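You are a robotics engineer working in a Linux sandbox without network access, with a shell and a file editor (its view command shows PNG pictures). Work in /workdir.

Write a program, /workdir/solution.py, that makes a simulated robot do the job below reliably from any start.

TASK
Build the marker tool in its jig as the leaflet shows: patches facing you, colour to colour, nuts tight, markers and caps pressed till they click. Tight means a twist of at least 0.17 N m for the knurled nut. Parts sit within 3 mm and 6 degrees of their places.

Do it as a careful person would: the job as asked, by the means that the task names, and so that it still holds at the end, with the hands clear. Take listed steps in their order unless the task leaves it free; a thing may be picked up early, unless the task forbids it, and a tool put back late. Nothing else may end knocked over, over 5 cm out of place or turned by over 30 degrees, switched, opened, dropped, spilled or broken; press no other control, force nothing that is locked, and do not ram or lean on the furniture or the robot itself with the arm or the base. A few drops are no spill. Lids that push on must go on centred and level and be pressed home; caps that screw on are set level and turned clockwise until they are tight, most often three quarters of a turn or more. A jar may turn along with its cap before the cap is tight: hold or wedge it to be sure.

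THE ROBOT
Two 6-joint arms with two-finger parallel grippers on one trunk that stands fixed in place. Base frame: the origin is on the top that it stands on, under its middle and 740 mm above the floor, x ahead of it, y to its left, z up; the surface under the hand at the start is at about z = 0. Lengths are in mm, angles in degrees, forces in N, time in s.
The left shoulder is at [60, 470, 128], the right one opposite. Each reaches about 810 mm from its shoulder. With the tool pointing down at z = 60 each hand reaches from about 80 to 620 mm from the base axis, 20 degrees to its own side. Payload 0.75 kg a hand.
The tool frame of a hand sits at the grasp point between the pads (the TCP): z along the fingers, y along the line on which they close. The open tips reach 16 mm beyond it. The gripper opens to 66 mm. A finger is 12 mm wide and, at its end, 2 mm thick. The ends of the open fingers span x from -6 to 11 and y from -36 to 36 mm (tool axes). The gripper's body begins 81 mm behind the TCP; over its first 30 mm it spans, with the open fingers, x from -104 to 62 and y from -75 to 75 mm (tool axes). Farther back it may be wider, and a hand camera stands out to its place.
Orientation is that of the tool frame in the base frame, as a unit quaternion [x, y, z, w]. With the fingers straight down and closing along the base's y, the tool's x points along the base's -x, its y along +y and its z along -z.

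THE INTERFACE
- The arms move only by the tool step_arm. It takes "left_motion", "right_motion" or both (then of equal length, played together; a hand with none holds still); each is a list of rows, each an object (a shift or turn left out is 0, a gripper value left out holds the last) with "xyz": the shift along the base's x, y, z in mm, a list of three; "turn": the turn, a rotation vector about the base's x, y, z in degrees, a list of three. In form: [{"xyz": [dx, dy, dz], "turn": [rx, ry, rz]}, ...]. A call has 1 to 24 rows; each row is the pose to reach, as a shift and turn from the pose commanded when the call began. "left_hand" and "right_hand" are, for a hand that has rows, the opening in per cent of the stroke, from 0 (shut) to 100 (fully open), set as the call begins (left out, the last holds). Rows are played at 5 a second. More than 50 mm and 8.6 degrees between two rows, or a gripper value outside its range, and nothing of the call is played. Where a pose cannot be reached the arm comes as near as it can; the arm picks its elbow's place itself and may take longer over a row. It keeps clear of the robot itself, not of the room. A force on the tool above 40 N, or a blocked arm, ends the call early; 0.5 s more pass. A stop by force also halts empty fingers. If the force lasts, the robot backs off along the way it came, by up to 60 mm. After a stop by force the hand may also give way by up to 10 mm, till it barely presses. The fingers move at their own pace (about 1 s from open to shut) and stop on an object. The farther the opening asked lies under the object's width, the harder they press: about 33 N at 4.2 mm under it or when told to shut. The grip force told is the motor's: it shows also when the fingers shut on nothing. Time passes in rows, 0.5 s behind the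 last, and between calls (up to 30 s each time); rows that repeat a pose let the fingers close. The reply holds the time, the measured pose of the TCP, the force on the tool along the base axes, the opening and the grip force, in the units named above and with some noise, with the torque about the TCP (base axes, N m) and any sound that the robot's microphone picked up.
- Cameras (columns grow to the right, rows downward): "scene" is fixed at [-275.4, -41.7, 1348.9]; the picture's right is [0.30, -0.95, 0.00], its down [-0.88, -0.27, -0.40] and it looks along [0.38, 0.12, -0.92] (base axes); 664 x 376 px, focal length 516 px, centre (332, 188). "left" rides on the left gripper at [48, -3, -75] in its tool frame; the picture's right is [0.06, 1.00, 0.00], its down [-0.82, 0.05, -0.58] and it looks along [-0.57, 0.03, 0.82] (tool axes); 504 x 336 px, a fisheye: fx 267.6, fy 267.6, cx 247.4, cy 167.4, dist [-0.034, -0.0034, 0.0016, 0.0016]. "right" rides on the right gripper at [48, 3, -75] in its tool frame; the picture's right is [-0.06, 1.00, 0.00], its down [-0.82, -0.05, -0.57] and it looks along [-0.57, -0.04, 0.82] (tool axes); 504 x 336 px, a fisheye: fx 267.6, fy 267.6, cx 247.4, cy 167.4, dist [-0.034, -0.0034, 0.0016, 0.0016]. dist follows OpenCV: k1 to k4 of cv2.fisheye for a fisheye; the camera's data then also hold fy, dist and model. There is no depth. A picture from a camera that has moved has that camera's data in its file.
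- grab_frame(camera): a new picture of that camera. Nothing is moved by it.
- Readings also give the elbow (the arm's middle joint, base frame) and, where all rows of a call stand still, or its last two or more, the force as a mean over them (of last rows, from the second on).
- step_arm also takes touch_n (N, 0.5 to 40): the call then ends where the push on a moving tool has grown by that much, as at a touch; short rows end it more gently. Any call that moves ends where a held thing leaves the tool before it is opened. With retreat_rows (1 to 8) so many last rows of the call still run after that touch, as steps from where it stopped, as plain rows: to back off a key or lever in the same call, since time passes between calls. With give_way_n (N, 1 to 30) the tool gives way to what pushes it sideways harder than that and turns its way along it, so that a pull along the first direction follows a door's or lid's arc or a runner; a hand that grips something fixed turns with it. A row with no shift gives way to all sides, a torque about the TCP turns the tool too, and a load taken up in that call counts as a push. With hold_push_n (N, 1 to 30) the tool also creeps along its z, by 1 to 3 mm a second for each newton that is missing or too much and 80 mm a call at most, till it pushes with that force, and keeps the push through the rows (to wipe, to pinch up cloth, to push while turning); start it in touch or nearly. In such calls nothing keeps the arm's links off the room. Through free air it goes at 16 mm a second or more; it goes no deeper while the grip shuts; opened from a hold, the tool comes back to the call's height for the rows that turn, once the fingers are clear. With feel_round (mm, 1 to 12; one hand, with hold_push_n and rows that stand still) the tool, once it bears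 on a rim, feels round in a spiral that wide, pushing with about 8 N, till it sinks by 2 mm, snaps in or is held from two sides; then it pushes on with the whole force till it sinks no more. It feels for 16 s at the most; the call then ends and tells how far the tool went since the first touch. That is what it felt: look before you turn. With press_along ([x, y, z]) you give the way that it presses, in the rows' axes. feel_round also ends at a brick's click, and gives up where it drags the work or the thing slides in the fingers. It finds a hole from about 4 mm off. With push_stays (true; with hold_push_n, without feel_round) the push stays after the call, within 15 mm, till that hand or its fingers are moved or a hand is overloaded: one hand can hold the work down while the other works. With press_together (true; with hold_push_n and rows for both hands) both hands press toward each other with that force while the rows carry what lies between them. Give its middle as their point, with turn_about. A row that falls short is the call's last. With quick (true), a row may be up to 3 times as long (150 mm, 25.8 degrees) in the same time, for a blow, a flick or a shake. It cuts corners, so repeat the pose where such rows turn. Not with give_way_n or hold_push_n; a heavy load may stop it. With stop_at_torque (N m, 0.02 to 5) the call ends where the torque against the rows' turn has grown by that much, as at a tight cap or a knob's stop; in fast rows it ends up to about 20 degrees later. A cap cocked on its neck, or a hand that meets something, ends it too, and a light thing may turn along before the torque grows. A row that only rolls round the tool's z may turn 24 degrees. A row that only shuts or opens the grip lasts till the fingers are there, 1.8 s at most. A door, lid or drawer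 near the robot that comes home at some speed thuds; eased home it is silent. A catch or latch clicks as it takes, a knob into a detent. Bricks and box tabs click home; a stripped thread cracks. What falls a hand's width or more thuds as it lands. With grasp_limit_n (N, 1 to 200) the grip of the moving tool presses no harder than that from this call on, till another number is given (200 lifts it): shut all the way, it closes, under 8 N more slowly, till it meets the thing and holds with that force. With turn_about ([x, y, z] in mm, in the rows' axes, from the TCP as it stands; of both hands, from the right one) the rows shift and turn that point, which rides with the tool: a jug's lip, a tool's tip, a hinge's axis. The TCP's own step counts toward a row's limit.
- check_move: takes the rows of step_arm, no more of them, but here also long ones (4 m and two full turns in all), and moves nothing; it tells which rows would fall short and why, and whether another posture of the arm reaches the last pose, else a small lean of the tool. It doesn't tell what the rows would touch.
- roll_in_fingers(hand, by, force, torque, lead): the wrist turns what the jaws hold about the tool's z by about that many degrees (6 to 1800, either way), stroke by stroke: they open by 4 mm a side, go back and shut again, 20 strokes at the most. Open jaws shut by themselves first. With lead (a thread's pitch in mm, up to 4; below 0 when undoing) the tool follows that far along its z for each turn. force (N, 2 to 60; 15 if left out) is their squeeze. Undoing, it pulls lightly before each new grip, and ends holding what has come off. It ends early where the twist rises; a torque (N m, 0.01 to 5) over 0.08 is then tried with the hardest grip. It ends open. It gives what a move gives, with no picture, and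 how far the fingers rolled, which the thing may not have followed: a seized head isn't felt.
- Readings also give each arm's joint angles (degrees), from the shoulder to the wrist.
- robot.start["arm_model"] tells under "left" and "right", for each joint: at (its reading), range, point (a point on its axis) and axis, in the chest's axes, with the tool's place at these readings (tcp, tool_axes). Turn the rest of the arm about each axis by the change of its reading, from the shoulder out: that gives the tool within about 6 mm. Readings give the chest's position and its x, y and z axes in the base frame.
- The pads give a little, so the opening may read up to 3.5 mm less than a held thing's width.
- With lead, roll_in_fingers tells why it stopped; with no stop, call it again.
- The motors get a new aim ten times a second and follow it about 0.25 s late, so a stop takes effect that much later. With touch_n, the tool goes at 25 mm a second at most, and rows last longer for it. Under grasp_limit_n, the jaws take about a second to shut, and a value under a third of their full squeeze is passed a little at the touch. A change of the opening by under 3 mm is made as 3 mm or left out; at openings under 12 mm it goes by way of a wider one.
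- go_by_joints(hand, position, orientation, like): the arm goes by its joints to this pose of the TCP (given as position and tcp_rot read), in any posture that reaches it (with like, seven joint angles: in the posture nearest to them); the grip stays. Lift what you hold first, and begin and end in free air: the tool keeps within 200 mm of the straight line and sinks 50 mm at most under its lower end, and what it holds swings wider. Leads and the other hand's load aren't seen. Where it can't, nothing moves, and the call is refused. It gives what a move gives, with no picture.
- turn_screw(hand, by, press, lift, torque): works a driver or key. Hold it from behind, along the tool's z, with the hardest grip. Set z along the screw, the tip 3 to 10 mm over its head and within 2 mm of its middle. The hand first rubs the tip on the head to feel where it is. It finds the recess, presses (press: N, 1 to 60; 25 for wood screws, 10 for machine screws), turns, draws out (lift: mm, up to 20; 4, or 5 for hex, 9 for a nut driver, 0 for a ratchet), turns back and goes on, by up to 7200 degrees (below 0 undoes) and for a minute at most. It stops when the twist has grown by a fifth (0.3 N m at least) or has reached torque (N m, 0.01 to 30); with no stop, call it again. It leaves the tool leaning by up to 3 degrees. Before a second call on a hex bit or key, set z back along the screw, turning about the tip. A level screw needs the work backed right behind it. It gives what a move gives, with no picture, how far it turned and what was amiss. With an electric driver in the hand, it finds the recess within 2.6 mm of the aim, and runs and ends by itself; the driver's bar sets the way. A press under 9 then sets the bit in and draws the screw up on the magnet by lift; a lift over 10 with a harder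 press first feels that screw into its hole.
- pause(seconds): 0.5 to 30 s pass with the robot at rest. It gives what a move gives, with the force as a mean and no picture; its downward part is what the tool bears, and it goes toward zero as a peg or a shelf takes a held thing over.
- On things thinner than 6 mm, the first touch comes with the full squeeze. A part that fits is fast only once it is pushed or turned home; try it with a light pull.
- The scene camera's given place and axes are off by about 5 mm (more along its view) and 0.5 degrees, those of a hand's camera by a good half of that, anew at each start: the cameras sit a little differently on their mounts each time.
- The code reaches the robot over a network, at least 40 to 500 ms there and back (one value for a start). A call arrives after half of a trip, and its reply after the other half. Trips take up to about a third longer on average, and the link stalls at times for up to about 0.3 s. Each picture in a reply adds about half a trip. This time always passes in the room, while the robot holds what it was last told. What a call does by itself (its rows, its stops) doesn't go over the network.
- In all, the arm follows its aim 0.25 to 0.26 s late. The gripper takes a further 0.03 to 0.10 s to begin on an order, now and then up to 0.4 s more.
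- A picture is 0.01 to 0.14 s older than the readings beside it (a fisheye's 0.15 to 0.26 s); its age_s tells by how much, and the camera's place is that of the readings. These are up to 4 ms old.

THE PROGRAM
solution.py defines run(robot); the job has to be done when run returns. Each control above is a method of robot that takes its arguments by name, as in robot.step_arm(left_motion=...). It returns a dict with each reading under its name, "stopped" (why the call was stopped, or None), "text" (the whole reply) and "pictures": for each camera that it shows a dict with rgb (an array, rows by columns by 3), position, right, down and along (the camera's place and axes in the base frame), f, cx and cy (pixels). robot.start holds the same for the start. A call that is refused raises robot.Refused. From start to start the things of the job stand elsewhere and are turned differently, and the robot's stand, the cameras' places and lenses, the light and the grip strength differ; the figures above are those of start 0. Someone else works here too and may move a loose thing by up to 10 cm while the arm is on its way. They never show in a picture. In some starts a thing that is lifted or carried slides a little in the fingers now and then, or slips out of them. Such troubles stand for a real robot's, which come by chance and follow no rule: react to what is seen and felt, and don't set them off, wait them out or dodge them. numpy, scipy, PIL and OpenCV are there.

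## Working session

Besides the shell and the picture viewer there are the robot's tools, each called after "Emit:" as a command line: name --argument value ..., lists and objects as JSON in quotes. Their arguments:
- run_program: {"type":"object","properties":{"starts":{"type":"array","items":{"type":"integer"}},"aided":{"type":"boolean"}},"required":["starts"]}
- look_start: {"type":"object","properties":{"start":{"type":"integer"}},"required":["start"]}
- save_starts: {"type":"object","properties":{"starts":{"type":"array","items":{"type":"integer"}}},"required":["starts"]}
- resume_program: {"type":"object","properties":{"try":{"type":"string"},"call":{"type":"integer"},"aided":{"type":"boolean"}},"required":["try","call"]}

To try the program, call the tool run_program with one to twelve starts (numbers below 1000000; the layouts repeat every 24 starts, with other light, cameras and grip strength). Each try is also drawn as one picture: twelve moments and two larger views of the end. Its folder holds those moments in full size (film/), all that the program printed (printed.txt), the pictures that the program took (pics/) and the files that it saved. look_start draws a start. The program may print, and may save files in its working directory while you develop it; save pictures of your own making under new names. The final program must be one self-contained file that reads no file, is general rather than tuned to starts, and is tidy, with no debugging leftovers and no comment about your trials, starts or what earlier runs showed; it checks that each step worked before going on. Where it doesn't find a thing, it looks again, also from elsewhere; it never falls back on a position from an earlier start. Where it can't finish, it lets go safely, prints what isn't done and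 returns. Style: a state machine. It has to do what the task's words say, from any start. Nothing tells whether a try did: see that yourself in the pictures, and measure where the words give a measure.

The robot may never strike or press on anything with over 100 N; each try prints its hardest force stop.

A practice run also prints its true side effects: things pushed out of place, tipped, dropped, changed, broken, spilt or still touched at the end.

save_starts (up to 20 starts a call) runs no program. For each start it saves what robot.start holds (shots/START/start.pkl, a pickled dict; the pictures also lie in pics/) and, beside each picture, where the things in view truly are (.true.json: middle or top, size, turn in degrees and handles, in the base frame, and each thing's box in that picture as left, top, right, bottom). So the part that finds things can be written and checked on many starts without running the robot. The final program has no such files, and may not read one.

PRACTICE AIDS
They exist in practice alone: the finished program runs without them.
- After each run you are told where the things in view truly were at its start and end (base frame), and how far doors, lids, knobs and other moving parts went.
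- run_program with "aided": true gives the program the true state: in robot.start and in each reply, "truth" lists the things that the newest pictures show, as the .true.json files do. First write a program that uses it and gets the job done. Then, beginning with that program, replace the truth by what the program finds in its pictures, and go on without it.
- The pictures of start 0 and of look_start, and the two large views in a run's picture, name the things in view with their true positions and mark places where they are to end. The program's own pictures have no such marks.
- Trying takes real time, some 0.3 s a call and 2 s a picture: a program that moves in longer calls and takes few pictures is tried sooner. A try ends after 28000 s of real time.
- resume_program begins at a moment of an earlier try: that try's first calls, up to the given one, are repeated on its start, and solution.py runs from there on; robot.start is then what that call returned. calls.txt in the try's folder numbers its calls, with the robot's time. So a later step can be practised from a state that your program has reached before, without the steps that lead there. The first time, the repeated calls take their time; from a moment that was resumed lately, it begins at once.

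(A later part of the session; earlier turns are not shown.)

```bash
cd /workdir; cat src/h_find.py
```

```text
# ------------------------------------------------------------ finding things

BENCH = (0.0, 620.0, -290.0, 660.0)


class Chart:
    """A grid over a part of the bench, onto which the views are laid at a chosen height."""

    def __init__(self, views, bounds=BENCH, step=2.0):
        self.views, self.step = views, step
        self.xy = np.stack(np.meshgrid(np.arange(*bounds[:2], step), np.arange(*bounds[2:], step), indexing="ij"), -1)
        self.fields = {}

    def points(self, z):
        return np.dstack([self.xy, z + np.zeros(self.xy.shape[:2])])

    def laid(self, z, others=()):
        """For each view, its pixel under each cell, and how much it counts there."""
        points = self.points(z)
        for view in self.views:
            weight = np.clip((560 - np.linalg.norm(points - view.eye, axis=-1)) / 260, 0, 1)
            uv = np.zeros(self.xy.shape, np.float32)
            uv[weight > 0], seen = in_sight(view, points[weight > 0], others)
            weight[weight > 0] *= seen
            yield view, uv, weight.astype(np.float32)

    def edges(self, z):
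        """The edges at a height, as vectors of twice their direction."""
        if z not in self.fields:
            total, count = 0.0, 0.7
            for view, uv, weight in self.laid(z):
                image = np.log(cv2.GaussianBlur(sample(view.rgb, uv).astype(np.float32), (0, 0), 0.7) + 12)
                gx, gy = (cv2.Sobel(image, -1, *order) / 8 for order in ((0, 1), (1, 0)))
                field = np.dstack([(gx * gx - gy * gy).sum(2), 2 * (gx * gy).sum(2)])
                weight = cv2.erode(weight, np.ones((5, 5)))
                total += field * (weight / (np.hypot(field[..., 0], field[..., 1]) + 0.004))[..., None]
                count += weight
            self.fields[z] = cv2.GaussianBlur(total / count[..., None], (0, 0), 0.8)
        return self.fields[z]

    def peaks(self, score, count, apart):
        """The cells of the best scores that lie some way apart."""
        score, found = score.copy(), []
        for _ in range(count):
            cell = np.unravel_index(score.argmax(), score.shape)
            found.append(cell)
            score[np.linalg.norm(self.xy - self.xy[cell], axis=-1) < apart] = -np.inf
        return found

    def likely_poses(self, shape, base, levels, yaws, count=3):
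        """Upright poses at which a shape's level edges best match those of the chart."""
        half, scores = int(shape.radius / self.step + norm(shape.middle[:2]) / self.step) + 2, []
        for yaw in yaws:
            score = 0.0
            for level in levels:
                edges = shape.edges[(np.abs(shape.edges[:, 2] - level) < 0.1) & (np.abs(shape.edges[:, 5]) < 0.1)]
                at = np.rint(edges[:, :3] @ about(2, yaw).T / self.step).astype(int) + half
                twice = 2 * (np.arctan2(edges[:, 4], edges[:, 3]) + math.radians(yaw + 90))
                for k, part in enumerate((np.cos(twice), np.sin(twice))):
                    kernel = np.zeros((2 * half + 1,) * 2, np.float32)
                    np.add.at(kernel, (at[:, 0], at[:, 1]), part)
                    score += cv2.filter2D(self.edges(base + level)[..., k], -1, kernel, borderType=cv2.BORDER_CONSTANT)
            scores.append(score)
        best = np.argmax(scores, axis=0)
        return [flat_pose(*self.xy[c], base, yaws[best[c]]) for c in self.peaks(np.max(scores, axis=0), count, 25)]


def nearest_views(views, point, count=7, others=()):
    """The closest views that have a point in sight."""
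    around = point + np.array([(0, 0, 0), (25, 0, 0), (-25, 0, 0), (0, 25, 0), (0, -25, 0)])
    seeing = [v for v in views if norm(v.eye - point) < 520 and in_sight(v, around, others)[1].sum() > 1]
    return sorted(seeing, key=lambda v: norm(v.eye - point))[:count]


LEVELS = {"jig": (10, 84.5), "marker rack": (8.5, 40.5), "plate rack": (8,), "housing": (80,), "plate": (10,)}


def find_big(kind, chart, others, bases=(0.0,), yaws=range(0, 360, 4)):
    """The best pose of an upright thing with straight edges, and the share of its edges found."""
    shape, fits = SHAPES[kind], []
    for base in bases:
        for T in chart.likely_poses(shape, base, LEVELS[kind], yaws):
            views = nearest_views(chart.views, place(T, shape.middle))
            for turned in (T, T @ flat_pose(0, 0, 0, 180)) if kind in ("housing", "plate rack") else (T,):
                turned = shifted(turned, place(T, shape.middle) - place(turned, shape.middle))
                fits.append(fit_edges(shape, turned, views, (4, 4, 4, 1, 1, 3), others))
    return max(fits, key=lambda fit: fit[1])


# Colours are log(R / G), log(B / G), counted from a neutral grey.
HUES = {"orange": (0.64, -0.77), "purple": (0.44, 0.9), "teal": (-1.0, 0.05)}
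MAT_COLOUR = np.array([-0.18, 0.15])


def chroma(view):
    if "chroma" not in view.cache:
        light = np.log(cv2.GaussianBlur(view.rgb.astype(np.float32), (0, 0), 0.8) + 3)
        view.cache["chroma"] = light[..., ::2] - light[..., 1:2]
    return view.cache["chroma"] - view.arm.cast


def balance_colours(arm, views):
    """Takes a camera's colour cast from the mat, which fills most of the bench."""
    points, arm.cast = Chart([], (80, 460, -200, 560), 12).points(0).reshape(-1, 3), np.zeros(2, np.float32)
    seen = [sample(chroma(v), uv[ok]) for v in views if v.arm is arm for uv, ok in [in_sight(v, points)]]
    arm.cast = (np.median(np.vstack(seen), axis=0) - MAT_COLOUR).astype(np.float32)


def evidence(view, colour):
    """From 0 to 1, how much each pixel looks like a colour or, with none, like a spring's thin wire."""
    if ("evidence", colour) not in view.cache:
        if colour:
            a, b = HUES[colour]
            along, off = chroma(view) @ np.float32((a, b)), np.abs(chroma(view) @ np.float32((-b, a)))
            value = (along - 1.1 * np.maximum(off - 0.08, 0) - 0.22) / 0.2
        else:
            smooth = cv2.GaussianBlur(view.rgb, (0, 0), 0.8).astype(np.float32)
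            plain = cv2.GaussianBlur(cv2.medianBlur(view.rgb, 9), (0, 0), 0.8).astype(np.float32)
            fine = cv2.GaussianBlur(np.linalg.norm(smooth - plain, axis=2), (0, 0), 0.8)
            value = np.maximum(fine / np.median(fine[open_mask(view) > 0]) - 1.3, 0) / 4
            value = cv2.morphologyEx(value, cv2.MORPH_CLOSE, cv2.getStructuringElement(cv2.MORPH_ELLIPSE, (5, 5)))
        view.cache["evidence", colour] = np.clip(value, 0, 1 if colour else 9).astype(np.float32)
    return view.cache["evidence", colour]


def own_evidence(view, thing, colour):
    """A mask of the pixels where a known thing itself shows a colour or fine lines."""
    mask = np.zeros(view.rgb.shape[:2], np.uint8)
    if thing.kind == "housing" or thing.kind in ROUND and colour in (None, thing.colour):
        points = patch(BORES[COLOURS.index(colour)])[:, :3] if colour and thing.kind == "housing" else thing.shape.rims
        hull = cv2.convexHull(view.project(place(thing.T, points)).astype(np.int32))
        cv2.polylines(cv2.fillConvexPoly(mask, hull, 1), [hull], True, 1, 5)
    elif colour is None:
        for u, v in edge_samples(view, thing.shape, thing.T, spacing=2)[1]:
            cv2.circle(mask, (round(u), round(v)), 3, 1, -1)
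    return mask > 0


def unexplained(view, colour, others):
    """The pixels where the known things give no evidence of their own."""
    mask = open_mask(view) > 0
    for thing in others:
        if thing.kind in SHAPES and angle_between(thing.middle - view.eye, view.T[:3, 2]) < 85:
            key = "own", thing.kind, thing.T.tobytes(), colour
            if key not in view.cache:
                view.cache[key] = np.nonzero(own_evidence(view, thing, colour))
            mask[view.cache[key]] = False
    return mask.astype(np.float32)


BORE_RINGS = np.array([ring(z, 8)[::3, :3] for z in (0, 30)])


class Blob:
    """The evidence for a small part round one place, against which its outline is tried."""

    def __init__(self, views, colour, others, point, size):
        self.layers = []
        for view in views:
            far = norm(point - view.eye)
            grid = np.stack(np.meshgrid(np.arange(0, 504, 4), np.arange(0, 336, 4)), -1) + 1.5
            off = np.linalg.norm(grid - view.project(point), axis=-1)
            near = off < 1.3 * size * view.f / far + 6
            seen = near.astype(np.float32)
            seen[near] = in_sight(view, view.eye + view.rays(grid[near]) * (far - 16), others)[1]
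            seen = (cv2.resize(seen, view.rgb.shape[1::-1]) > 0.7) * unexplained(view, colour, others)
            value = evidence(view, colour)
            if colour is None:
                core = cv2.resize((off < 11 * view.f / far).astype(np.float32), view.rgb.shape[1::-1]) * seen > 0.5
                value = np.minimum(value / max(np.percentile(value[core], 40), 0.5), 1) if core.any() else value
            both = np.dstack([((2.6 if colour else 2) * value - 1) * seen, seen]) * (far / view.f) ** 2
            self.layers.append((view, np.cumsum(both, axis=1, dtype=np.float32)))

    def score(self, shape, T):
        hollow = self.measure(place(T, BORE_RINGS), True) if shape.clear else (0, 0)
        return self.measure(place(T, shape.rims))[0] - hollow[0]

    def measure(self, points, through=False):
        """The evidence inside the points' outline (or through two rings), less that against, and the area seen."""
        total = np.zeros(2)
        for view, sums in self.layers:
            uv = view.project(points).astype(np.float32)
            if through:
                area, uv = cv2.intersectConvexConvex(*map(cv2.convexHull, uv))
                if area < 4:
                    continue
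            hull = cv2.convexHull(uv)[:, 0]
            hull = np.vstack([hull, hull[:1]])
            run = np.r_[0, np.cumsum(np.hypot(*np.diff(hull, axis=0).T))]
            at = np.linspace(0, run[-1], 161)
            u, v = np.interp(at, run, hull[:, 0]), np.interp(at, run, hull[:, 1])
            total += (v[2::2] - v[:-2:2]) @ sample(sums, np.c_[np.clip(u[1::2] - 0.5, 0, 503), v[1::2]])
        return total

    def climb(self, shape, T, moves, scales=(3, 1.5, 0.7)):
        """Moves a pose by the given twists while its score grows."""
        best = self.score(shape, T)
        for scale in scales:
            for _ in range(5):
                before = best
                for move in np.vstack([moves, -moves]):
                    new = twisted(T, scale * move, place(T, shape.middle))
                    score = self.score(shape, new)
                    if score > best:
                        T, best = new, score
                if best == before:
                    break
        return T, best

    def contrast(self, shape, T):
        """How much more evidence there is inside the outline than round it, from 0 to about 1."""
        points = place(T, shape.rims)
        middle = place(T, shape.middle)
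        inner, outer = self.measure(points), self.measure(points + 9 * unit(points - middle))
        around = (outer[0] - inner[0] - 50) / (outer[1] - inner[1] + 100)
        if shape.clear:
            inner -= self.measure(place(T, BORE_RINGS), True)
        return (min(inner[0] / (inner[1] + 100), 1) - around) / 2


def support(things, xy):
    """The height of what a small part would rest on."""
    points = np.concatenate([xy, np.full(np.shape(xy)[:-1] + (1,), 4.0)], -1)
    height = np.zeros(points.shape[:-1])
    for thing in things:
        if thing.kind in ("jig", "marker rack", "plate rack"):
            height = np.where(thing.distance(points) < 1, thing.shape.boxes[0, 2, 1], height)
    return height


def is_lying(T):
    return abs(T[2, 2]) < 0.7


def lying_pose(shape, point, yaw):
    """A round part lying on a point with its z axis along a heading."""
    R = np.c_[-EZ, heading(yaw + 90), heading(yaw)]
    return pose(point + EZ * shape.rounds[:, 4].max() - R @ shape.middle, R)


SLIDES, SPIN = np.eye(6)[:2], np.eye(6)[5:] * 3


def refit(thing, views, others, slack=3.0):
    """A resting part's pose as the views show it, and how sure it is that it is there (above 0.4: it is)."""
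    shape, T, lying = thing.shape, thing.T, is_lying(thing.T)
    under = support(others, (thing.middle + np.outer((-1, 0, 1), thing.axis) * (shape.radius + 4))[:, :2])
    level = thing.kind in ROUND and (not lying or np.ptp(under) == 0 and thing.kind != "nut")
    if level and lying:
        T = lying_pose(shape, np.r_[thing.middle[:2], under[1]], azimuth(thing.axis))
    if thing.kind == "spring":
        blob = Blob(views, None, others, thing.middle, 45)
        T, _ = blob.climb(shape, T, np.vstack([SLIDES, SPIN]) if lying else SLIDES, (2, 1, 0.4))
        return T, blob.contrast(shape, T)
    tilt, rise = 0.5 if level else 4.0, 0.25 if thing.kind == "nut" else 0.7
    T, share = fit_edges(shape, T, views, (slack, slack, rise, tilt, tilt, slack), others, (6, 4, 3, 2, 1.5, 1, 1))
    if thing.kind == "nut":
        return T, min(share * 1.3, nut_likeness(T, views, others))
    return T, min(share * 1.3, 1.5 * colour_shown(thing, T, views, others) if thing.colour else 1)


def held_part(view, thing, hold, point):
    """A thing's pose in the hand, where it may have slid down or turned about a point, and how sure that is."""
    if thing.kind == "spring":
        return held_spring(view, hold)

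    def fit(slid, spread, reaches):
        T = shifted(view.tool @ hold, -slid * EZ)
        return fit_edges(thing.shape, T, [view], spread, (), reaches, view.tool[:3, :3], point)

    def merit(fit):
        shift = place(fit[0], point) - place(view.tool @ hold, point)
        return fit[1] + 0.08 * (fit is fits[0]) - 0.015 * norm(shift[:2]) - 0.04 * max(shift[2], 0)

    fits = [fit(0, (0.4, 0.4, 0.5, 1, 0.6, 1), (4, 3, 2, 1.5, 1, 1))]
    fits += [fit(slid, (1.5, 0.4, 1.5, 1, 4, 1), (8, 5, 3, 2, 1.5, 1, 1)) for slid in (0, 4, 9)]
    T, share = max(fits, key=merit)
    return inverse(view.tool) @ T, share


def held_spring(view, hold):
    """Shifts a helix sideways onto the wire, which is warmer in colour than what lies behind it."""
    rgb, wire = cv2.GaussianBlur(view.rgb.astype(np.float32), (0, 0), 0.9), spring_wire()
    red, blue = np.exp(-view.arm.cast)
    warmth = rgb @ np.float32((red, 0.15, -blue)) / (cv2.GaussianBlur(rgb[..., 1], (0, 0), 8) + 10)
    moved = lambda x: hold @ pose((x[0], x[1], 0))

    def misfit(x):
        uv, seen = in_sight(view, place(view.tool @ moved(x), wire @ about(2, 20 * x[2])))
        aside = 1.8 * unit(np.gradient(uv, axis=0)[:, ::-1] * (1, -1))
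        ridge = np.array([2, -1, -1]) @ sample(warmth, [uv, uv + aside, uv - aside])
        return 0.025 * norm(x[:2]) ** 2 - 30 * (np.clip(ridge, -0.12, 0.12) * seen).mean()

    starts = sorted(np.array(list(itertools.product(np.arange(-1.5, 2, 0.5), (0,), range(18)))), key=misfit)
    simplex = np.vstack([np.zeros(3), 0.4 * np.eye(3)])
    best = min((minimize(misfit, x, method="Nelder-Mead", options={"initial_simplex": x + simplex, "maxfev": 100})
                for x in starts[:4]), key=lambda fit: fit.fun)
    return moved(best.x), -best.fun


def anchor_pose(thing, T, views, others):
    """The pose of a thing that takes a part, from views along one line that have it near T.

    A marker's tip has play, and shows so nearly from the side that its distance can't be told from its height.
    """
    axes, tip = about(2, azimuth(thing.middle - views[-1].eye)), thing.kind == "marker"
    spread = (0.2, 1.5, 1.5) if tip else (0.7, 0.7, 0.5)
    shifts = [(0, 0), (0, -2.2), (0, 2.2)] if tip else [(0, 0)] + [1.5 * heading(a)[:2] for a in range(0, 360, 60)]
    fits = [fit_edges(thing.shape, shifted(T, axes[:, :2] @ shift), views, (*spread, 0.1, 0.1, 0.2), others, axes=axes)
            for shift in shifts]
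    found, share = max(fits, key=lambda fit: fit[1] - 0.015 * norm((fit[0][:3, 3] - T[:3, 3]) @ axes / spread) ** 2)
    print("  anchor", (found[:3, 3] - T[:3, 3]) @ axes, round(share, 2))  # DEV
    if tip:
        found[2, 3] = T[2, 3]
    return found if share > 0.2 else T


def seated_pose(thing, views, others):
    """The pose of a part that is in its place or stands proud of it, and the share of its edges found."""
    spread = (0.5, 0.5, 3, 0.4, 0.4, 0.4) if thing.kind in ROUND else (2, 2, 3, 2, 2, 2)
    fits = [fit_edges(thing.shape, shifted(thing.T, up * EZ), views, spread, others, (6, 4, 3, 2, 1.5, 1, 1))
            for up in (0, 5, 10, 16)]
    return max(fits, key=lambda fit: fit[1] + 0.05 * (fit is fits[0]))


def glints_in(mouth, view):
    """Whether a spring's wire shows in the mouth of a bore."""
    uv, seen = in_sight(view, place(mouth, np.vstack([ring(0, r)[:, :3] for r in np.linspace(1, 8, 6)])))
    return seen.mean() > 0.6 and np.percentile(sample(evidence(view, None), uv[seen]), 95) > 1.2


def best_reading(views, kinds, colour, others, point):
    """The part, standing or lying, that best explains the views round a point, and how sure that is."""
    if "nut" in kinds:
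        return fallen_nut(views, others, point)
    blob, tried = Blob(views, colour, others, point + 12 * EZ, 70), []
    for kind in kinds:
        shape = SHAPES[kind]
        lying = [lying_pose(shape, point, yaw) for yaw in range(0, 180 if len(shape.rounds) == 1 else 360, 15)]
        for T, moves in ((pose(point), SLIDES), (max(lying, key=lambda T: blob.score(shape, T)), [*SLIDES, *SPIN])):
            T, score = blob.climb(shape, T, np.array(moves), (4, 2, 1))
            tried.append([Thing(kind, shape, T, colour), blob.contrast(shape, T), score])
    most = max(score for _, _, score in tried)
    for reading in tried:
        if colour and reading[1] > 0.4 and reading[2] > 0.6 * most:
            reading[0].T, reading[1] = refit(reading[0], views, others)
        elif colour:
            reading[1] = 0.0
    return max(tried, key=lambda reading: max(reading[1], 0) * reading[2])[:2]


def find_blobs(chart, kinds, colour, others, count):
    """Things of some kinds where a colour, or wire, stands out; each with its contrast, the best first."""
    floor = support(others, chart.xy)
    total, weights = 0.0, 0.0
    for view, uv, weight in chart.laid(floor + 10, others):
        weight = weight * sample(unexplained(view, colour, others), uv, cv2.INTER_NEAREST)
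        spread = lambda image: cv2.GaussianBlur(image, (0, 0), (3 if colour else 5) / chart.step)
        total = total + spread(sample(np.minimum(evidence(view, colour), 1), uv) * weight)
        weights = weights + spread(weight)
    score = total / (weights + 0.5) * (np.min([t.distance(chart.points(floor + 10)) for t in others], axis=0) > 4)
    found = []
    for cell in chart.peaks(score, count, 20):
        point = np.r_[chart.xy[cell], floor[cell]]
        if score[cell] > 0.2 and all(thing.distance(point + 10 * EZ) > 6 for thing, _ in found):
            thing, contrast = best_reading(nearest_views(chart.views, point + 10 * EZ, 6, others), kinds, colour, others, point)
            if all(norm(thing.middle - other.middle) > 14 for other, _ in found):
                found.append((thing, contrast))
    return sorted(found, key=lambda reading: -reading[1])


def nut_likeness(T, views, others):
    """Near 1 where the views show a grey disc with a dark hole in it."""
    values = []
    for view in views:
        facing = unit(view.eye - T[:3, 3]) @ T[:3, 2]
        z, r = (16, 7.5) if facing > 0 else (0, 5.5)
        uv, seen = in_sight(view, place(T, np.vstack([ring(z, 1.2)[:, :3], ring(z, r)[::4, :3]])), others)
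        if seen.all() and abs(facing) > 0.3:
            light, tint = sample(view.rgb, uv).mean(1), np.median(sample(chroma(view), uv[12:]), axis=0)
            hole = np.clip(3 * (1 - np.percentile(light[:12], 25) / np.percentile(light[12:], 20)), 0, 1)
            values.append(hole * (is_lying(T) or norm(tint) < 0.15))
    return sum(values) / (len(values) + 0.3)


def fallen_nut(views, others, point):
    """The nut, on its edge or upside down, that best explains the views round a point, and how sure that is."""
    shape = SHAPES["nut"]
    poses = [lying_pose(shape, point, yaw) for yaw in range(0, 360, 20)] + [pose(point + 16 * EZ, about(0, 180))]
    T, _ = max((fit_edges(shape, T, views, (5, 5, 0.5, 1, 1, 8), others, (8, 6, 4, 3, 2, 1)) for T in poses), key=lambda fit: fit[1])
    nut = Thing("nut", shape, T)
    nut.T, sure = refit(nut, views, others)
    return nut, sure


def find_nuts(chart, others):
    """Nuts standing on the bench or on a base, each with how likely it is, the best first."""
    shape, found = SHAPES["nut"], []
    for base in (0.0, 10.0):
        for T in chart.likely_poses(shape, base, (16,), (0,), 12):
            if abs(support(others, T[:2, 3]) - base) < 3 and min(t.distance(place(T, (0, 0, 12))) for t in others) > 4:
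                views = nearest_views(chart.views, T[:3, 3], 6, others)
                T, share = fit_edges(shape, T, views, (3, 3, 1.5, 0.1, 0.1, 0.1), others, (3, 2, 1.5, 1))
                found.append((Thing("nut", shape, T), nut_likeness(T, views, others) * min(share / 0.4, 1)))
    return sorted(found, key=lambda reading: -reading[1])


def patches_match(T, views, others):
    """How well the housing's patches show where they would be at the pose T."""
    points, total = place(T, [(x, -17.5, 64) for x in BORES]), 0.0
    for view in views:
        uv, seen = in_sight(view, points, [*others, Thing("housing", SHAPES["housing"], T)], -0.3)
        total += seen @ [2 * sample(evidence(view, colour), at[None])[0] - 1 for colour, at in zip(COLOURS, uv)]
    return total


def find_leaflet(bench, points, views, others):
    """The leaflet leans back behind the jig; its print gives most of the scene's points."""
    points = place(inverse(bench), points)
    x, y, z = points[(points[:, 0] > 200) & (points[:, 2] > 5) & (np.abs(points[:, 1]) < 240)].T
    A, usual = np.c_[np.ones(len(x)), y, z], np.array([248, 0, 0.58])
    plane, firm = usual, np.diag([0.01, 400, 25])
    for scale in (20, 10, 5, 3, 2, 2):
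        weighted = A.T / (1 + ((x - A @ plane) / scale) ** 2) ** 2
        plane = np.linalg.solve(weighted @ A + firm, weighted @ x + firm @ usual)
    R = about(2, -math.degrees(math.atan(plane[1]))) @ about(1, math.degrees(math.atan(plane[2])))
    sheet, T = Shape([(0, 1, -210, 210, 0, 297)]), bench @ pose((plane[0], 0, 0), R)
    views = sorted(views, key=lambda view: -len(edge_samples(view, sheet, T)[0]))[:6]
    T, _ = max((fit_edges(sheet, T @ pose((0, side, 0)), views, (1, 8, 4, 0.3, 0.3, 0.3), others, (5, 3, 1.5), T[:3, :3])
                for side in range(-40, 41, 10)), key=lambda fit: fit[1])
    return Thing("leaflet", Shape([(0, 160, -216, 216, 0, 305), (-12, 0, -216, 216, -14, 8)]), T)


def open_end_lead(thing, views, others):
    """Above 0 where the hole of a cap or plunger shows, dark in a lighter rim, at the end at which its pose has it."""
    lead = 0.0
    for view in views:
        T, _ = refit(thing, [view], others)
        eye = place(inverse(T), view.eye)
        on_top = eye[2] > thing.shape.middle[2]
        end = on_top * thing.shape.rounds[:, 3].max() * EZ
        facing, up = unit(eye - end)[2] * (1 if on_top else -1), unit(eye * (1, 1, 0))
        face = place(T, end + np.arange(-1, 1.1)[:, None, None] * up + np.arange(-7, 7.1, 0.2)[:, None] * np.cross(EZ, up))
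        uv, seen = in_sight(view, face.reshape(-1, 3), others)
        if facing > 0.2 and seen.all():
            light = np.log(sample(cv2.GaussianBlur(view.rgb, (0, 0), 0.6), uv).max(1) + 3.0).reshape(face.shape[:2])
            rim = np.maximum(light[:, :13], light[:, -13:]).min()
            hollow = min(rim - np.percentile(light[:, 15:-15], 15) - 0.36, 0.5)
            lead += facing * (hollow if on_top != (thing.kind == "cap") else -hollow)
    return lead


def end_for_end(thing):
    return thing.T @ twisted(pose(), np.r_[0, 0, 0, 180, 0, 0], thing.shape.middle)


def colour_shown(thing, T, views, others):
    """The share of a round part's coloured body that shows its colour, were it at the pose T."""
    z0, z1, r = max(thing.shape.rounds[:, 2:], key=lambda step: step[1] - step[0])
    points, total, count = np.linspace(z0 + 4, z1 - 4, 12)[:, None] * EZ, 0.0, 0.2
    for view in nearest_views(views, place(T, points[-1]), 6, others):
        toward = unit(place(inverse(T), view.eye) - points[-1]) * (1, 1, 0)
        uv, seen = in_sight(view, place(T, points + 0.8 * r * unit(toward)), others, 3.0)
        total += toward @ toward * sample(evidence(view, thing.colour), uv[seen]).sum()
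        count += toward @ toward * seen.sum()
    return total / count
```

```bash
cd /workdir; cat src/l_hands.py src/m_job.py
```

```text
# ------------------------------------------------------------------ handling

STROKE = 160.0
# Twists in N m as they are read; the wrist's own friction takes about 0.06 of them.
SEATED, TIGHT, AMPLE = 0.16, 0.24, 0.28


class Lost(Trouble):
    """A part is not where it was thought to be."""


class Caught(Trouble):
    """A part has met the rim of its place."""


class Hand:
    """One arm taking one part and bringing it somewhere, by a plan."""

    def __init__(self, cell, part, plan):
        self.cell, self.room, self.part, self.plan, self.arm = cell, cell.room, part, plan, plan.arm
        self.goal, self.taken, self.lifted, self.origin = plan.target, None, None, None
        self.setbacks = 0
        self.friction = 0.0  # the upward force that is read while the hand sinks freely
        self.least_sure = 0.25

    @property
    def holding(self):
        return self.arm.opening == 0 and -5 < self.arm.width - self.plan.grasp.width < 2.5

    @property
    def part_pose(self):
        return self.arm.T @ self.arm.hold

    @property
    def height(self):
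        return self.part_pose[2, 3] - self.goal[2, 3]

    @property
    def turned(self):
        """How far the part has turned in the fingers since it was lifted."""
        return angle_between(self.lifted[:3, 2], self.arm.hold[:3, 2])

    @property
    def tip(self):
        """The point of the part that enters first, in the tool's frame."""
        return place(self.arm.hold, 65 * EZ * (self.part.kind == "housing"))

    def tool_at(self, above):
        """The tool's pose with the part at a height above its goal."""
        return shifted(self.goal, above * EZ) @ inverse(self.arm.hold)

    def pick(self):
        arm, part, plan = self.arm, self.part, self.plan
        spin = inverse(part.T) @ plan.source
        tool = lambda: part.T @ spin @ inverse(plan.grasp.hold)
        self.cell.travel(arm, reachable(arm, backed(tool(), HOVER)), width=plan.opening)
        views = []
        for distance in (20, 0):
            views.append(self.cell.picture(arm))
            T, sure = refit(part, views, self.room.standing(part))
            print("  pick", part, twist_between(part.T, T), round(sure, 2))  # DEV
            if sure < 0.4:
                raise Lost(f"the {part} is not where it was")
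            part.T = T
            if part.kind == "cap" and open_end_lead(part, views, self.room.standing(part)) < -0.1:
                part.T = end_for_end(part)
                raise Trouble(f"the {part} lies the other way round")
            arm.move(backed(tool(), distance), 14, rest=2)
        arm.settle(tool(), side=0.9, height=0.9, tries=4)
        arm.grip(0, 5, grasp_limit_n=200)
        hold = inverse(arm.T) @ part.T @ spin
        print("  grip", arm.width, twist_between(plan.grasp.hold, hold))  # DEV
        if not self.holding:
            raise Lost(f"the {part} is not between the fingers")
        self.taken = self.lifted = shifted(hold, -place(hold, self.plan.grasp.point)[1] * EY)
        arm.load, arm.hold, self.origin = part, self.taken, arm.T

    def lift(self):
        self.arm.move(shifted(self.arm.T, GRIPS[self.part.kind][3] * EZ), 12, rest=2)
        self.look()
        self.lifted = self.arm.hold

    def resume(self):
        """Takes a part that was gripped in its place as fitted, however it is turned about its axis."""
        R = self.part_pose[:3, :3]
        self.goal = pose(self.goal[:3, 3], turn_onto(R[:, 2], self.goal[:3, 2]) @ R)

    def look(self):
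        """Takes a picture, and from it how the part sits in the fingers."""
        arm, part = self.arm, self.part
        view = self.cell.picture(arm)
        if not self.holding:
            raise Lost(f"the {part} has left the fingers")
        hold, sure = held_part(view, part, self.taken, self.plan.grasp.point)
        print("  hold", twist_between(self.taken, hold), round(sure, 2), arm.width)  # DEV
        if sure > self.least_sure:
            arm.hold = hold
            if part.kind == "spring":  # it shows far better against some grounds than others
                self.least_sure = max(self.least_sure, 0.8 * sure)
            elif norm(twist_between(self.taken, hold)) > 3.5:
                self.taken = hold
        return view

    def carry(self, rise):
        self.cell.travel(self.arm, reachable(self.arm, self.tool_at(rise)))

    def align(self, heights, anchor, offset):
        """Brings the part near to where it enters, measuring it against the anchor at two heights on the way.

        The offset is counted along the line of sight and across it.
        """
        arm, planned, views = self.arm, self.plan.target, []
        self.friction = 2.0
        for above, side in zip(heights, (2.5, 1.5)):
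            arm.move(self.tool_at(above), 14, rest=2)
            self.friction = min(max(self.friction, arm.force[2]), 6.0)
            arm.settle(self.tool_at(above), self.tip, side, 2.0, 3)
            views.append(self.look())
            T = anchor_pose(anchor, self.cell.drift(views[-1]) @ anchor.T, views, self.room.standing(anchor))
            aside = about(2, azimuth(planned[:3, 3] - views[-1].eye))[:, :2] @ offset
            self.goal = shifted(planned, place(T @ inverse(anchor.T), planned[:3, 3]) - planned[:3, 3] + aside)
            print("  anchor goal", self.goal[:3, 3] - planned[:3, 3], self.friction)  # DEV

    def enter(self, entry, depth):
        """Swings the part through its entry by the shoulder alone, which keeps it best to its line."""
        arm = self.arm
        q = arm.solve(self.tool_at(entry), arm.q)
        if q is None:
            raise Trouble(f"the place of the {self.part} is out of reach")
        poised = arm.tool(q + arm.swing(self.tip, 3))
        arm.settle(poised, self.tip, 0.45, 1.2, 9, 1.5 if self.part.kind in ROUND else 0.35)
        print("  aligned", -arm.miss(poised, self.tip), twist_between(poised, arm.T)[3:])  # DEV
        arm.follow([arm.q + arm.swing(self.tip, entry - depth - self.height)], 3, free=False)
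        print("  enter", entry - depth, twist_between(self.goal, self.part_pose), self.arm.force)  # DEV

    def sink(self, above, speed=4.0):
        """Lowers the part toward a height above its goal. Returns the height that it gets to."""
        self.arm.move(self.tool_at(above), speed, free=False)
        print("  sink", above, twist_between(self.goal, self.part_pose), self.arm.force)  # DEV
        if not self.holding:
            raise Lost(f"the {self.part} has left the fingers")
        return self.height

    def insert(self, entry, end):
        """Takes the part from just above its entry down to a height above its goal, if nothing is in its way."""
        self.enter(entry, 7)
        caught = self.height > entry - 4 or self.sink(entry - 12, 3) > entry - 9
        if caught or self.arm.force[2] > self.friction + 4.5 or self.sink(end) > end + 4:
            raise Caught(f"the {self.part} does not go in")

    def spin(self, above, first, last):
        """Turns the part clockwise about its own axis, from one angle to another, at a height above its goal."""
        turns = np.linspace(first, last, math.ceil(abs(last - first) / 7) + 1)
        path = [reachable(self.arm, twisted(self.tool_at(above), -a * np.eye(6)[5], self.goal[:3, 3])) for a in turns]
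        self.arm.follow([q for q in path if q is not None], free=False)

    def start_thread(self, inward):
        """Sets a nut on its stud and gives it a first turn. A nudge or two then tell whether the stud holds it."""
        arm = self.arm
        self.enter(8, 4)
        forth, back = min(arm.q[5] + STROKE, 150), arm.q[5] - STROKE
        self.spin(4.5, 0, forth)
        before, gone = arm.T, 0.0
        for reach in (4.5, 8.0):
            arm.move(shifted(before, reach * inward + 0.5 * EZ), 3, rest=2, free=False)
            print("  nudge", round(-arm.miss(before) @ inward, 2), self.part_pose[:3, 3] - self.goal[:3, 3], arm.force)  # DEV
            was, gone = gone, -arm.miss(before) @ inward
            if gone - was < 1.55:
                arm.move(shifted(before, max(was - 1.5, 0) * inward), 3, free=False)
                return
        self.spin(7.5, forth, back)  # so that a thread that has taken after all does not lift the housing
        raise Caught("the nut does not go onto its stud")

    def press(self):
        """Presses the part straight down, harder and harder, till it clicks. Returns whether it did."""
        arm, before = self.arm, self.cell.clicks
        self.sink(-1, 3)
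        touch = arm.aim_q
        for force in (10, 16, 22, 27, 32):
            if self.cell.clicks > before or arm.force[2] > 32:
                break
            aims = arm.subdivide([touch + arm.bend(-force * EZ, self.part_pose[:3, 3])], 3)
            stopped = arm.play(aims + aims[-1:] * 2)["stopped"]
            print("  press", force, twist_between(self.goal, self.part_pose), arm.force, stopped)  # DEV
            if stopped:
                raise Trouble(f"pressing the {self.part} was stopped: {stopped}")
        arm.play(arm.subdivide([touch], 6))
        return self.cell.clicks > before

    def roll(self, q6, step, **options):
        """Turns the last joint alone, by a step a row."""
        first = self.arm.aim_q
        angles = np.linspace(first[5], q6, math.ceil(abs(q6 - first[5]) / step) + 2)[1:]
        reply = self.arm.play([np.r_[first[:5], angle] for angle in (*angles, q6)], **options)
        if options: print("  roll", round(self.arm.q[5]), self.arm.force, self.arm.torque, (reply["stopped"] or "")[:70])  # DEV
        return reply

    def regrip(self, q6, force):
        """Lets go of a nut on its stud, looks where it is and takes it again with the wrist turned back."""
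        arm, nut = self.arm, self.part
        arm.grip(34, 3)
        nut.T, share = fit_edges(nut.shape, nut.T, [self.cell.picture(arm)], (0.7, 0.7, 2, 1, 1, 1), reaches=(6, 4, 3, 2, 1.5, 1))
        print("  nut", twist_between(self.goal, nut.T), round(share, 2), arm.T[:3, 3] - nut.T[:3, 3])  # DEV
        nut.T = shifted(self.goal, np.clip(nut.T[2, 3] - self.goal[2, 3], 0, 6) * EZ)
        self.roll(q6, 22)
        arm.settle(pose(nut.T[:3, 3] + self.plan.grasp.hold[2, 3] * EZ, arm.T[:3, :3]), side=1, height=1.2, tries=3)
        arm.grip(0, 3, grasp_limit_n=force)
        if not self.holding:
            raise Lost("the nut is not on its stud")

    def screw(self):
        """Spins a nut down its stud, stroke by stroke, and tightens it on its seat."""
        self.arm.load, borne = None, 0.0
        for _ in range(14):
            if borne < SEATED:
                self.regrip(STROKE, 15)
            if borne > SEATED or self.roll(-STROKE, 20, stop_at_torque=0.15)["stopped"]:
                borne = self.tighten()
            if borne > TIGHT:
                return
        raise Trouble("the nut does not get tight")

    def tighten(self):
        """Turns the nut slowly with a firm grip, past a rib of its knurl at most. Returns the twist that it bore."""
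        arm, twists, borne = self.arm, [0.0, 0.0], 0.0
        self.regrip(60, 200)
        for _ in range(17):
            self.roll(arm.aim_q[5] - 3, 3)
            twists.append(arm.torque[2])
            borne = max(borne, np.mean(twists[-3:]))
            if borne > AMPLE or borne > TIGHT and twists[-1] < SEATED:
                break
        print("  tighten", np.array(twists[2:]), round(borne, 2))  # DEV
        self.roll(arm.q[5], 3)
        return borne

    def set_down(self):
        self.carry(50)
        self.arm.move(self.tool_at(12), 14, rest=2)
        self.look()
        self.arm.settle(self.tool_at(5), side=2, height=1.5, tries=2)
        self.sink(-0.3, 3)
        self.release()

    def put_back(self):
        """Sets the part down with the hand turned as it took it, and no lower."""
        T, rims = self.origin @ self.arm.hold, self.part.shape.rims
        sunk = place(self.plan.source, rims)[:, 2].min() - place(T, rims)[:, 2].min()
        self.goal, self.plan.release = shifted(T, max(sunk, 0) * EZ), self.plan.opening
        self.set_down()

    def release(self):
        arm = self.arm
        arm.grip(None, 2)
        arm.load = None
        arm.grip(self.plan.release, 4, grasp_limit_n=200)
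        arm.move(backed(arm.T, HOVER), 12, rest=2)

    def withdraw(self, rise):
        """Takes the hand out of a tight place, with the part if it still holds it. Returns whether it does."""
        arm = self.arm
        arm.grip(None, 2)
        if not self.holding:
            arm.load = None
        if arm.load is None and arm.opening == 0 and arm.width > 2:
            arm.grip(arm.width + 10, 4, grasp_limit_n=200)
        T = backed(arm.T, HOVER) if arm.load is None else shifted(arm.T, np.clip(rise - self.height, 0, 70) * EZ)
        if self.room.clearance(arm, arm.q, arm.width) < 15 and arm.line(T) is not None:
            arm.move(T, 10, rest=2)
        return arm.load is not None


# ------------------------------------------------------------------- the job

# For each kind: its height in the housing when let go; how far above that it enters, is first looked at and is
# carried; and how often it is tried in one grip.
Fit = collections.namedtuple("Fit", "height entry look rise tries")
FITS = {"housing": Fit(0, 10, 26, 90, 6), "spring": Fit(64.5, 15.5, 31.5, 45, 1), "plunger": Fit(46.5, 33.5, 49.5, 65, 4),
        "plate": Fit(80, 18, 34, 50, 6), "nut": Fit(90, 8, 24, 40, 4), "marker": Fit(56, 40, 56, 65, math.inf),
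        "cap": Fit(142, 20, 46, 60, 4)}
FASTENED = ("nut", "marker", "cap")
MOST_TROUBLES = 9
# Where a part is tried after it has caught, along the line of sight and across it.
RETRIES = ((0, 0), (0, 0), (-1, 0), (1, 0), (-0.4, 0.7), (0.4, -0.7), (-1.9, 0), (1.9, 0), (-0.7, -0.7), (0.7, 0.7))


class Step:
    """A part, and where along the housing it belongs."""

    def __init__(self, part, x=0.0):
        self.part, self.x = part, x
        self.done = self.let_in = self.lost = False
        self.troubles = self.catches = self.put_off = 0
        self.blanks = []


class Job:
    """The state machine. Each state is a method that returns the next one."""

    def __init__(self, robot):
        self.cell = cell = Cell(robot)
        self.room = cell.room
        coloured = lambda kind: [Step(cell.add(kind, None, colour), x) for colour, x in zip(COLOURS, BORES)][::-1]
        self.steps = ([Step(cell.add("housing", None))] + [Step(cell.add("spring", None), x) for x in BORES]
                      + coloured("plunger") + [Step(cell.add("plate", None))]
                      + [Step(cell.add("nut", None), x) for x in STUDS] + coloured("marker") + coloured("cap"))
        self.step, self.housing = self.steps[0], self.steps[0].part
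        self.hand = self.trouble = None
        self.aside = False

    def run(self):
        state = self.survey
        for _ in range(60 * len(self.steps)):
            try:
                state = state()
            except (Trouble, self.cell.robot.Refused) as trouble:
                print(f"trouble: {trouble}")
                self.trouble, state = trouble, self.recover
            if state is None:
                break
        undone = [str(step.part) for step in self.steps if not step.done]
        print("not done: " + ", ".join(undone) if undone else "the marker tool is built")

    @property
    def part(self):
        return self.step.part

    @property
    def goal(self):
        frame = self.housing.T if self.steps[0].done else self.cell.jig.T @ pose(SEAT * EZ)
        return frame @ pose((self.step.x, 0, FITS[self.part.kind].height))

    @property
    def anchor(self):
        """The thing that takes the part. Under the plate too little of the housing shows, so a nut goes by the jig."""
        if self.part.kind in ("housing", "nut"):
            return self.cell.jig
        kind = {"marker": "plunger", "cap": "marker"}.get(self.part.kind, "housing")
        return next(s.part for s in self.steps if s.part.kind == kind and s.part.colour in (None, self.part.colour))

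    def survey(self):
        parts = [step.part for step in self.steps]
        self.cell.survey()
        self.cell.detect(parts, self.cell.views)
        print([str(s.part) for s in self.steps if s.part.T is None])  # DEV
        self.cell.fill_rack([part for part in parts if part.kind == "marker"])
        return self.choose

    def choose(self):
        self.hand = None
        _keep(self.cell.robot, self, str(self.step and self.step.part))  # DEV
        pending = [step for step in self.steps if not step.done]
        if not pending:
            return self.finish
        pending.sort(key=lambda step: (list(FITS).index(step.part.kind), step.put_off))
        unseen = [step for step in pending if step.part.T is None and step.troubles < 2]
        in_the_way = [step for step in pending[1:] if pending[0].part is self.housing and self.on_jig(step.part)]
        self.step = (unseen + in_the_way + pending)[0]
        self.aside = self.step is not pending[0]
        if _STOP(self): return None  # DEV
        return self.search if self.step.lost or self.part.T is None else self.inspect

    def is_at_goal(self, aside, above):
        """Whether the part stands within some way of its place's axis, and no more than some way above it."""
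        off = self.part.T[:3, 3] - self.goal[:3, 3]
        return not self.aside and norm(off[:2]) < aside and -10 < off[2] < above and not is_lying(self.part.T)

    def on_jig(self, part):
        return part.T is not None and np.all(np.abs(place(inverse(self.cell.jig.T), part.middle)[:2]) < (105, 50))

    def search(self):
        """Looks for the part round where it was last seen, then all over the bench for all that is missing."""
        cell, part, step = self.cell, self.part, self.step
        if part.T is not None:
            x, y, _ = point = part.middle * (1, 1, 0)
            out = azimuth(point - cell.arm_for(point).shoulder)
            views = cell.look_at(point, out + np.array([-80, -25, 25, 80]), 230, self.room.things)
            cell.detect([part], views, (x - 140, x + 140, y - 140, y + 140), step.blanks)
        if part.T is None:
            missing = [s.part for s in self.steps if not s.done and s.part.T is None]
            cell.detect(missing, cell.comb(), blanks=step.blanks)
        if part.T is None:
            step.troubles += 1
            raise Trouble(f"the {part} was not found")
        print("  found", part, part.middle)  # DEV
        step.lost = False
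        return self.choose

    def inspect(self):
        """Looks closely at a spring, which shows faintly, and at the ends of a part that lies."""
        part = self.part
        if part.kind == "spring":
            point = np.r_[part.middle[:2], support(self.room.standing(), part.middle[:2])]
            out = azimuth(point - self.cell.arm_for(point).shoulder)
            views = self.cell.look_at(part.middle, (out - 50, out + 50), skip=[part], slant=22)
            found, sure = best_reading(views, ("spring",), None, self.room.standing(part), point)
            print("  inspect", part, found.middle, is_lying(found.T), len(views), round(sure, 2))  # DEV
            if sure < 0.4:
                self.step.blanks.append(part.middle)
                raise Lost("there is no spring where one was thought to be")
            part.T = found.T
        elif is_lying(part.T):
            views = [view for z, look in ((0, 0), (2 * part.shape.middle[2], 180)) for view in
                     self.cell.look_at(place(part.T, z * EZ), [azimuth(part.axis) + look], skip=[part], slant=22)]
            T, sure = refit(part, views, self.room.standing(part))
            if sure < 0.4:
                raise Lost(f"the {part} is not where it was")
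            part.T = T
            print("  inspect", part, len(views), round(sure, 2), open_end_lead(part, views, self.room.standing(part)))  # DEV
            if part.kind != "marker" and open_end_lead(part, views, self.room.standing(part)) < 0:
                part.T = end_for_end(part)
        return self.plan

    def plan(self):
        """Plans to bring the part to its place or, failing that, to where the left arm can get at it."""
        cell, part, rise = self.cell, self.part, FITS[self.part.kind].rise
        self.room.cramped = False
        plan = None if self.aside else plan_fit(self.room, cell.left, part, self.goal, rise)
        peers = [step for step in self.steps if step.part.kind == part.kind and not step.done]
        if plan is None and part.kind == "marker" and not self.aside and self.step.put_off < len(peers) - 1:
            self.step.put_off += 1
            return self.choose
        self.aside = plan is None
        arms = sorted(cell.arms, key=lambda arm: norm(part.middle - arm.shoulder))
        for self.room.cramped, tilt, arm in itertools.product((False, True), resting_tilts(part), arms):
            plan = plan or plan_aside(self.room, arm, cell.left, part, self.goal, rise, tilt)
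        if plan is None:
            self.step.put_off += 1
            raise Trouble(f"there is no way to take the {part}")
        print(part, plan.arm.side, "aside" * self.aside, "cost %.1f lean %.0f" % (plan.cost, angle_between(plan.grasp.hold[:3, 2], -EZ)), plan.opening, plan.release)  # DEV
        self.hand = Hand(cell, part, plan)
        return self.pick

    def pick(self):
        self.hand.pick()
        if self.part.kind in FASTENED and self.is_at_goal(3, 7):
            self.hand.resume()
            return self.screw if self.part.kind == "nut" else self.press
        self.hand.lift()
        return self.set_aside if self.aside else self.fit

    def set_aside(self):
        self.hand.set_down()
        return self.choose

    def put_back(self):
        """A part may turn in the fingers where it catches, so in time it is taken anew."""
        self.hand.put_back()
        return self.choose

    def fit(self):
        hand, kind = self.hand, self.part.kind
        _, entry, look, rise, _ = FITS[kind]
        hand.carry(rise)
        hand.align((look, entry + 4), self.anchor, RETRIES[self.step.catches % len(RETRIES)])
        if hand.setbacks and hand.turned > 5 and kind != "marker":
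            hand.withdraw(rise)
            return self.put_back
        if _STOP(self, "aligned"): return None  # DEV
        if kind == "housing":
            hand.enter(entry, 7)
            hand.sink(-3)
        elif kind == "nut":
            hand.start_thread(-np.sign(self.step.x) * self.housing.T[:3, 0])
            return self.screw
        else:
            hand.insert(entry, 4 * (kind in FASTENED))
        return self.press if kind in FASTENED else self.let_go

    def press(self):
        if not self.hand.press():
            self.hand.release()
            raise Trouble(f"the {self.part} did not click")
        return self.let_go

    def screw(self):
        self.hand.screw()
        return self.let_go

    def let_go(self):
        self.step.let_in = True
        self.hand.release()
        return self.check

    def check(self):
        """Makes sure by sight that the part is in its place."""
        cell, part, step = self.cell, self.part, self.step
        self.hand = None
        if part.kind == "spring":
            return self.check_spring
        goal, others = self.goal, self.room.standing(part)
        part.T = max(spins_of(part, goal), key=lambda T: np.trace(T[:3, :3].T @ part.T[:3, :3]))
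        views = [] if part is self.housing else [cell.picture(cell.left)]
        for looks in ((-50, 50), (-90, 0)) if part is self.housing else ((), (-50, 50)):
            views += cell.look_at(part.middle + 10 * EZ, looks, 170, self.room.things, 22)
            for view in views:
                view.set_pose(inverse(cell.drift(view)) @ view.T)
            T, share = seated_pose(part, views, others)
            print("  check", twist_between(part.T, T), round(share, 2))  # DEV
            off = T[:3, 3] - goal[:3, 3]
            seated = norm(off[:2]) < 2.8 and -5 < off[2] < 2.8 and angle_between(T[:3, 2], goal[:3, 2]) < 4
            if share > 0.3 and seated and (step.let_in or part.kind not in FASTENED):
                part.T = flat_pose(*T[:2, 3], SEAT, yaw_of(T)) if part is self.housing else part.T
                step.done = True
                return self.choose
        step.let_in = False
        if share > 0.3:
            part.T = T
            raise Trouble(f"the {part} is not seated")
        raise Lost(f"the {part} is not in its place")

    def check_spring(self):
        """Looks for the wire in the bore. In deep shade none shows; then it must have been let go inside."""
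        cell, mouth = self.cell, self.housing.T @ pose((self.step.x, 0, HOUSING_TOP))
        seen = glints_in(mouth, cell.picture(cell.left))
        for look in (-60, 10, 80):
            seen = seen or any(glints_in(mouth, view) for view in cell.look_at(mouth[:3, 3], [look], 150, self.room.things, -12))
        print("  glints", seen)  # DEV
        if not seen and not self.step.let_in:
            raise Lost("the spring is not in its bore")
        self.part.T, self.step.done = None, True
        return self.choose

    def recover(self):
        """Gets the hand clear, and goes on from what it holds."""
        step, hand, caught = self.step, self.hand, isinstance(self.trouble, Caught)
        step.catches += caught
        step.troubles += not caught or step.catches > len(RETRIES)
        if step.troubles > MOST_TROUBLES:
            return {1: self.give_up, 2: self.give_up, 3: self.finish}.get(step.troubles - MOST_TROUBLES)
        if self.cell.jig is None:
            return self.survey
        taken = hand is not None and hand.taken is not None
        if hand is not None and not taken:
            self.room.shunned.append(hand.plan.source @ inverse(hand.plan.grasp.hold))
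        if hand is not None and hand.withdraw(FITS[self.part.kind].rise):
            hand.setbacks += 1 if caught else 2
            if hand.setbacks >= FITS[self.part.kind].tries:
                return self.put_back
            return self.set_aside if self.aside else self.fit
        if taken and self.is_at_goal(30, 90):
            return self.check
        step.lost = taken or isinstance(self.trouble, Lost)
        if step.lost and self.part.T is not None:
            self.part.T = shifted(self.part.T, (10 - place(self.part.T, self.part.shape.rims)[:, 2].min()) * EZ)
        return self.choose

    def give_up(self):
        """Puts back a part that is still in the hand."""
        hand = self.hand
        if hand is not None and hand.withdraw(FITS[self.part.kind].rise):
            hand.put_back()
        return self.finish

    def finish(self):
        for arm in self.cell.arms:
            self.cell.park(arm)
        return None


def run(robot):
    Job(robot).run()
```

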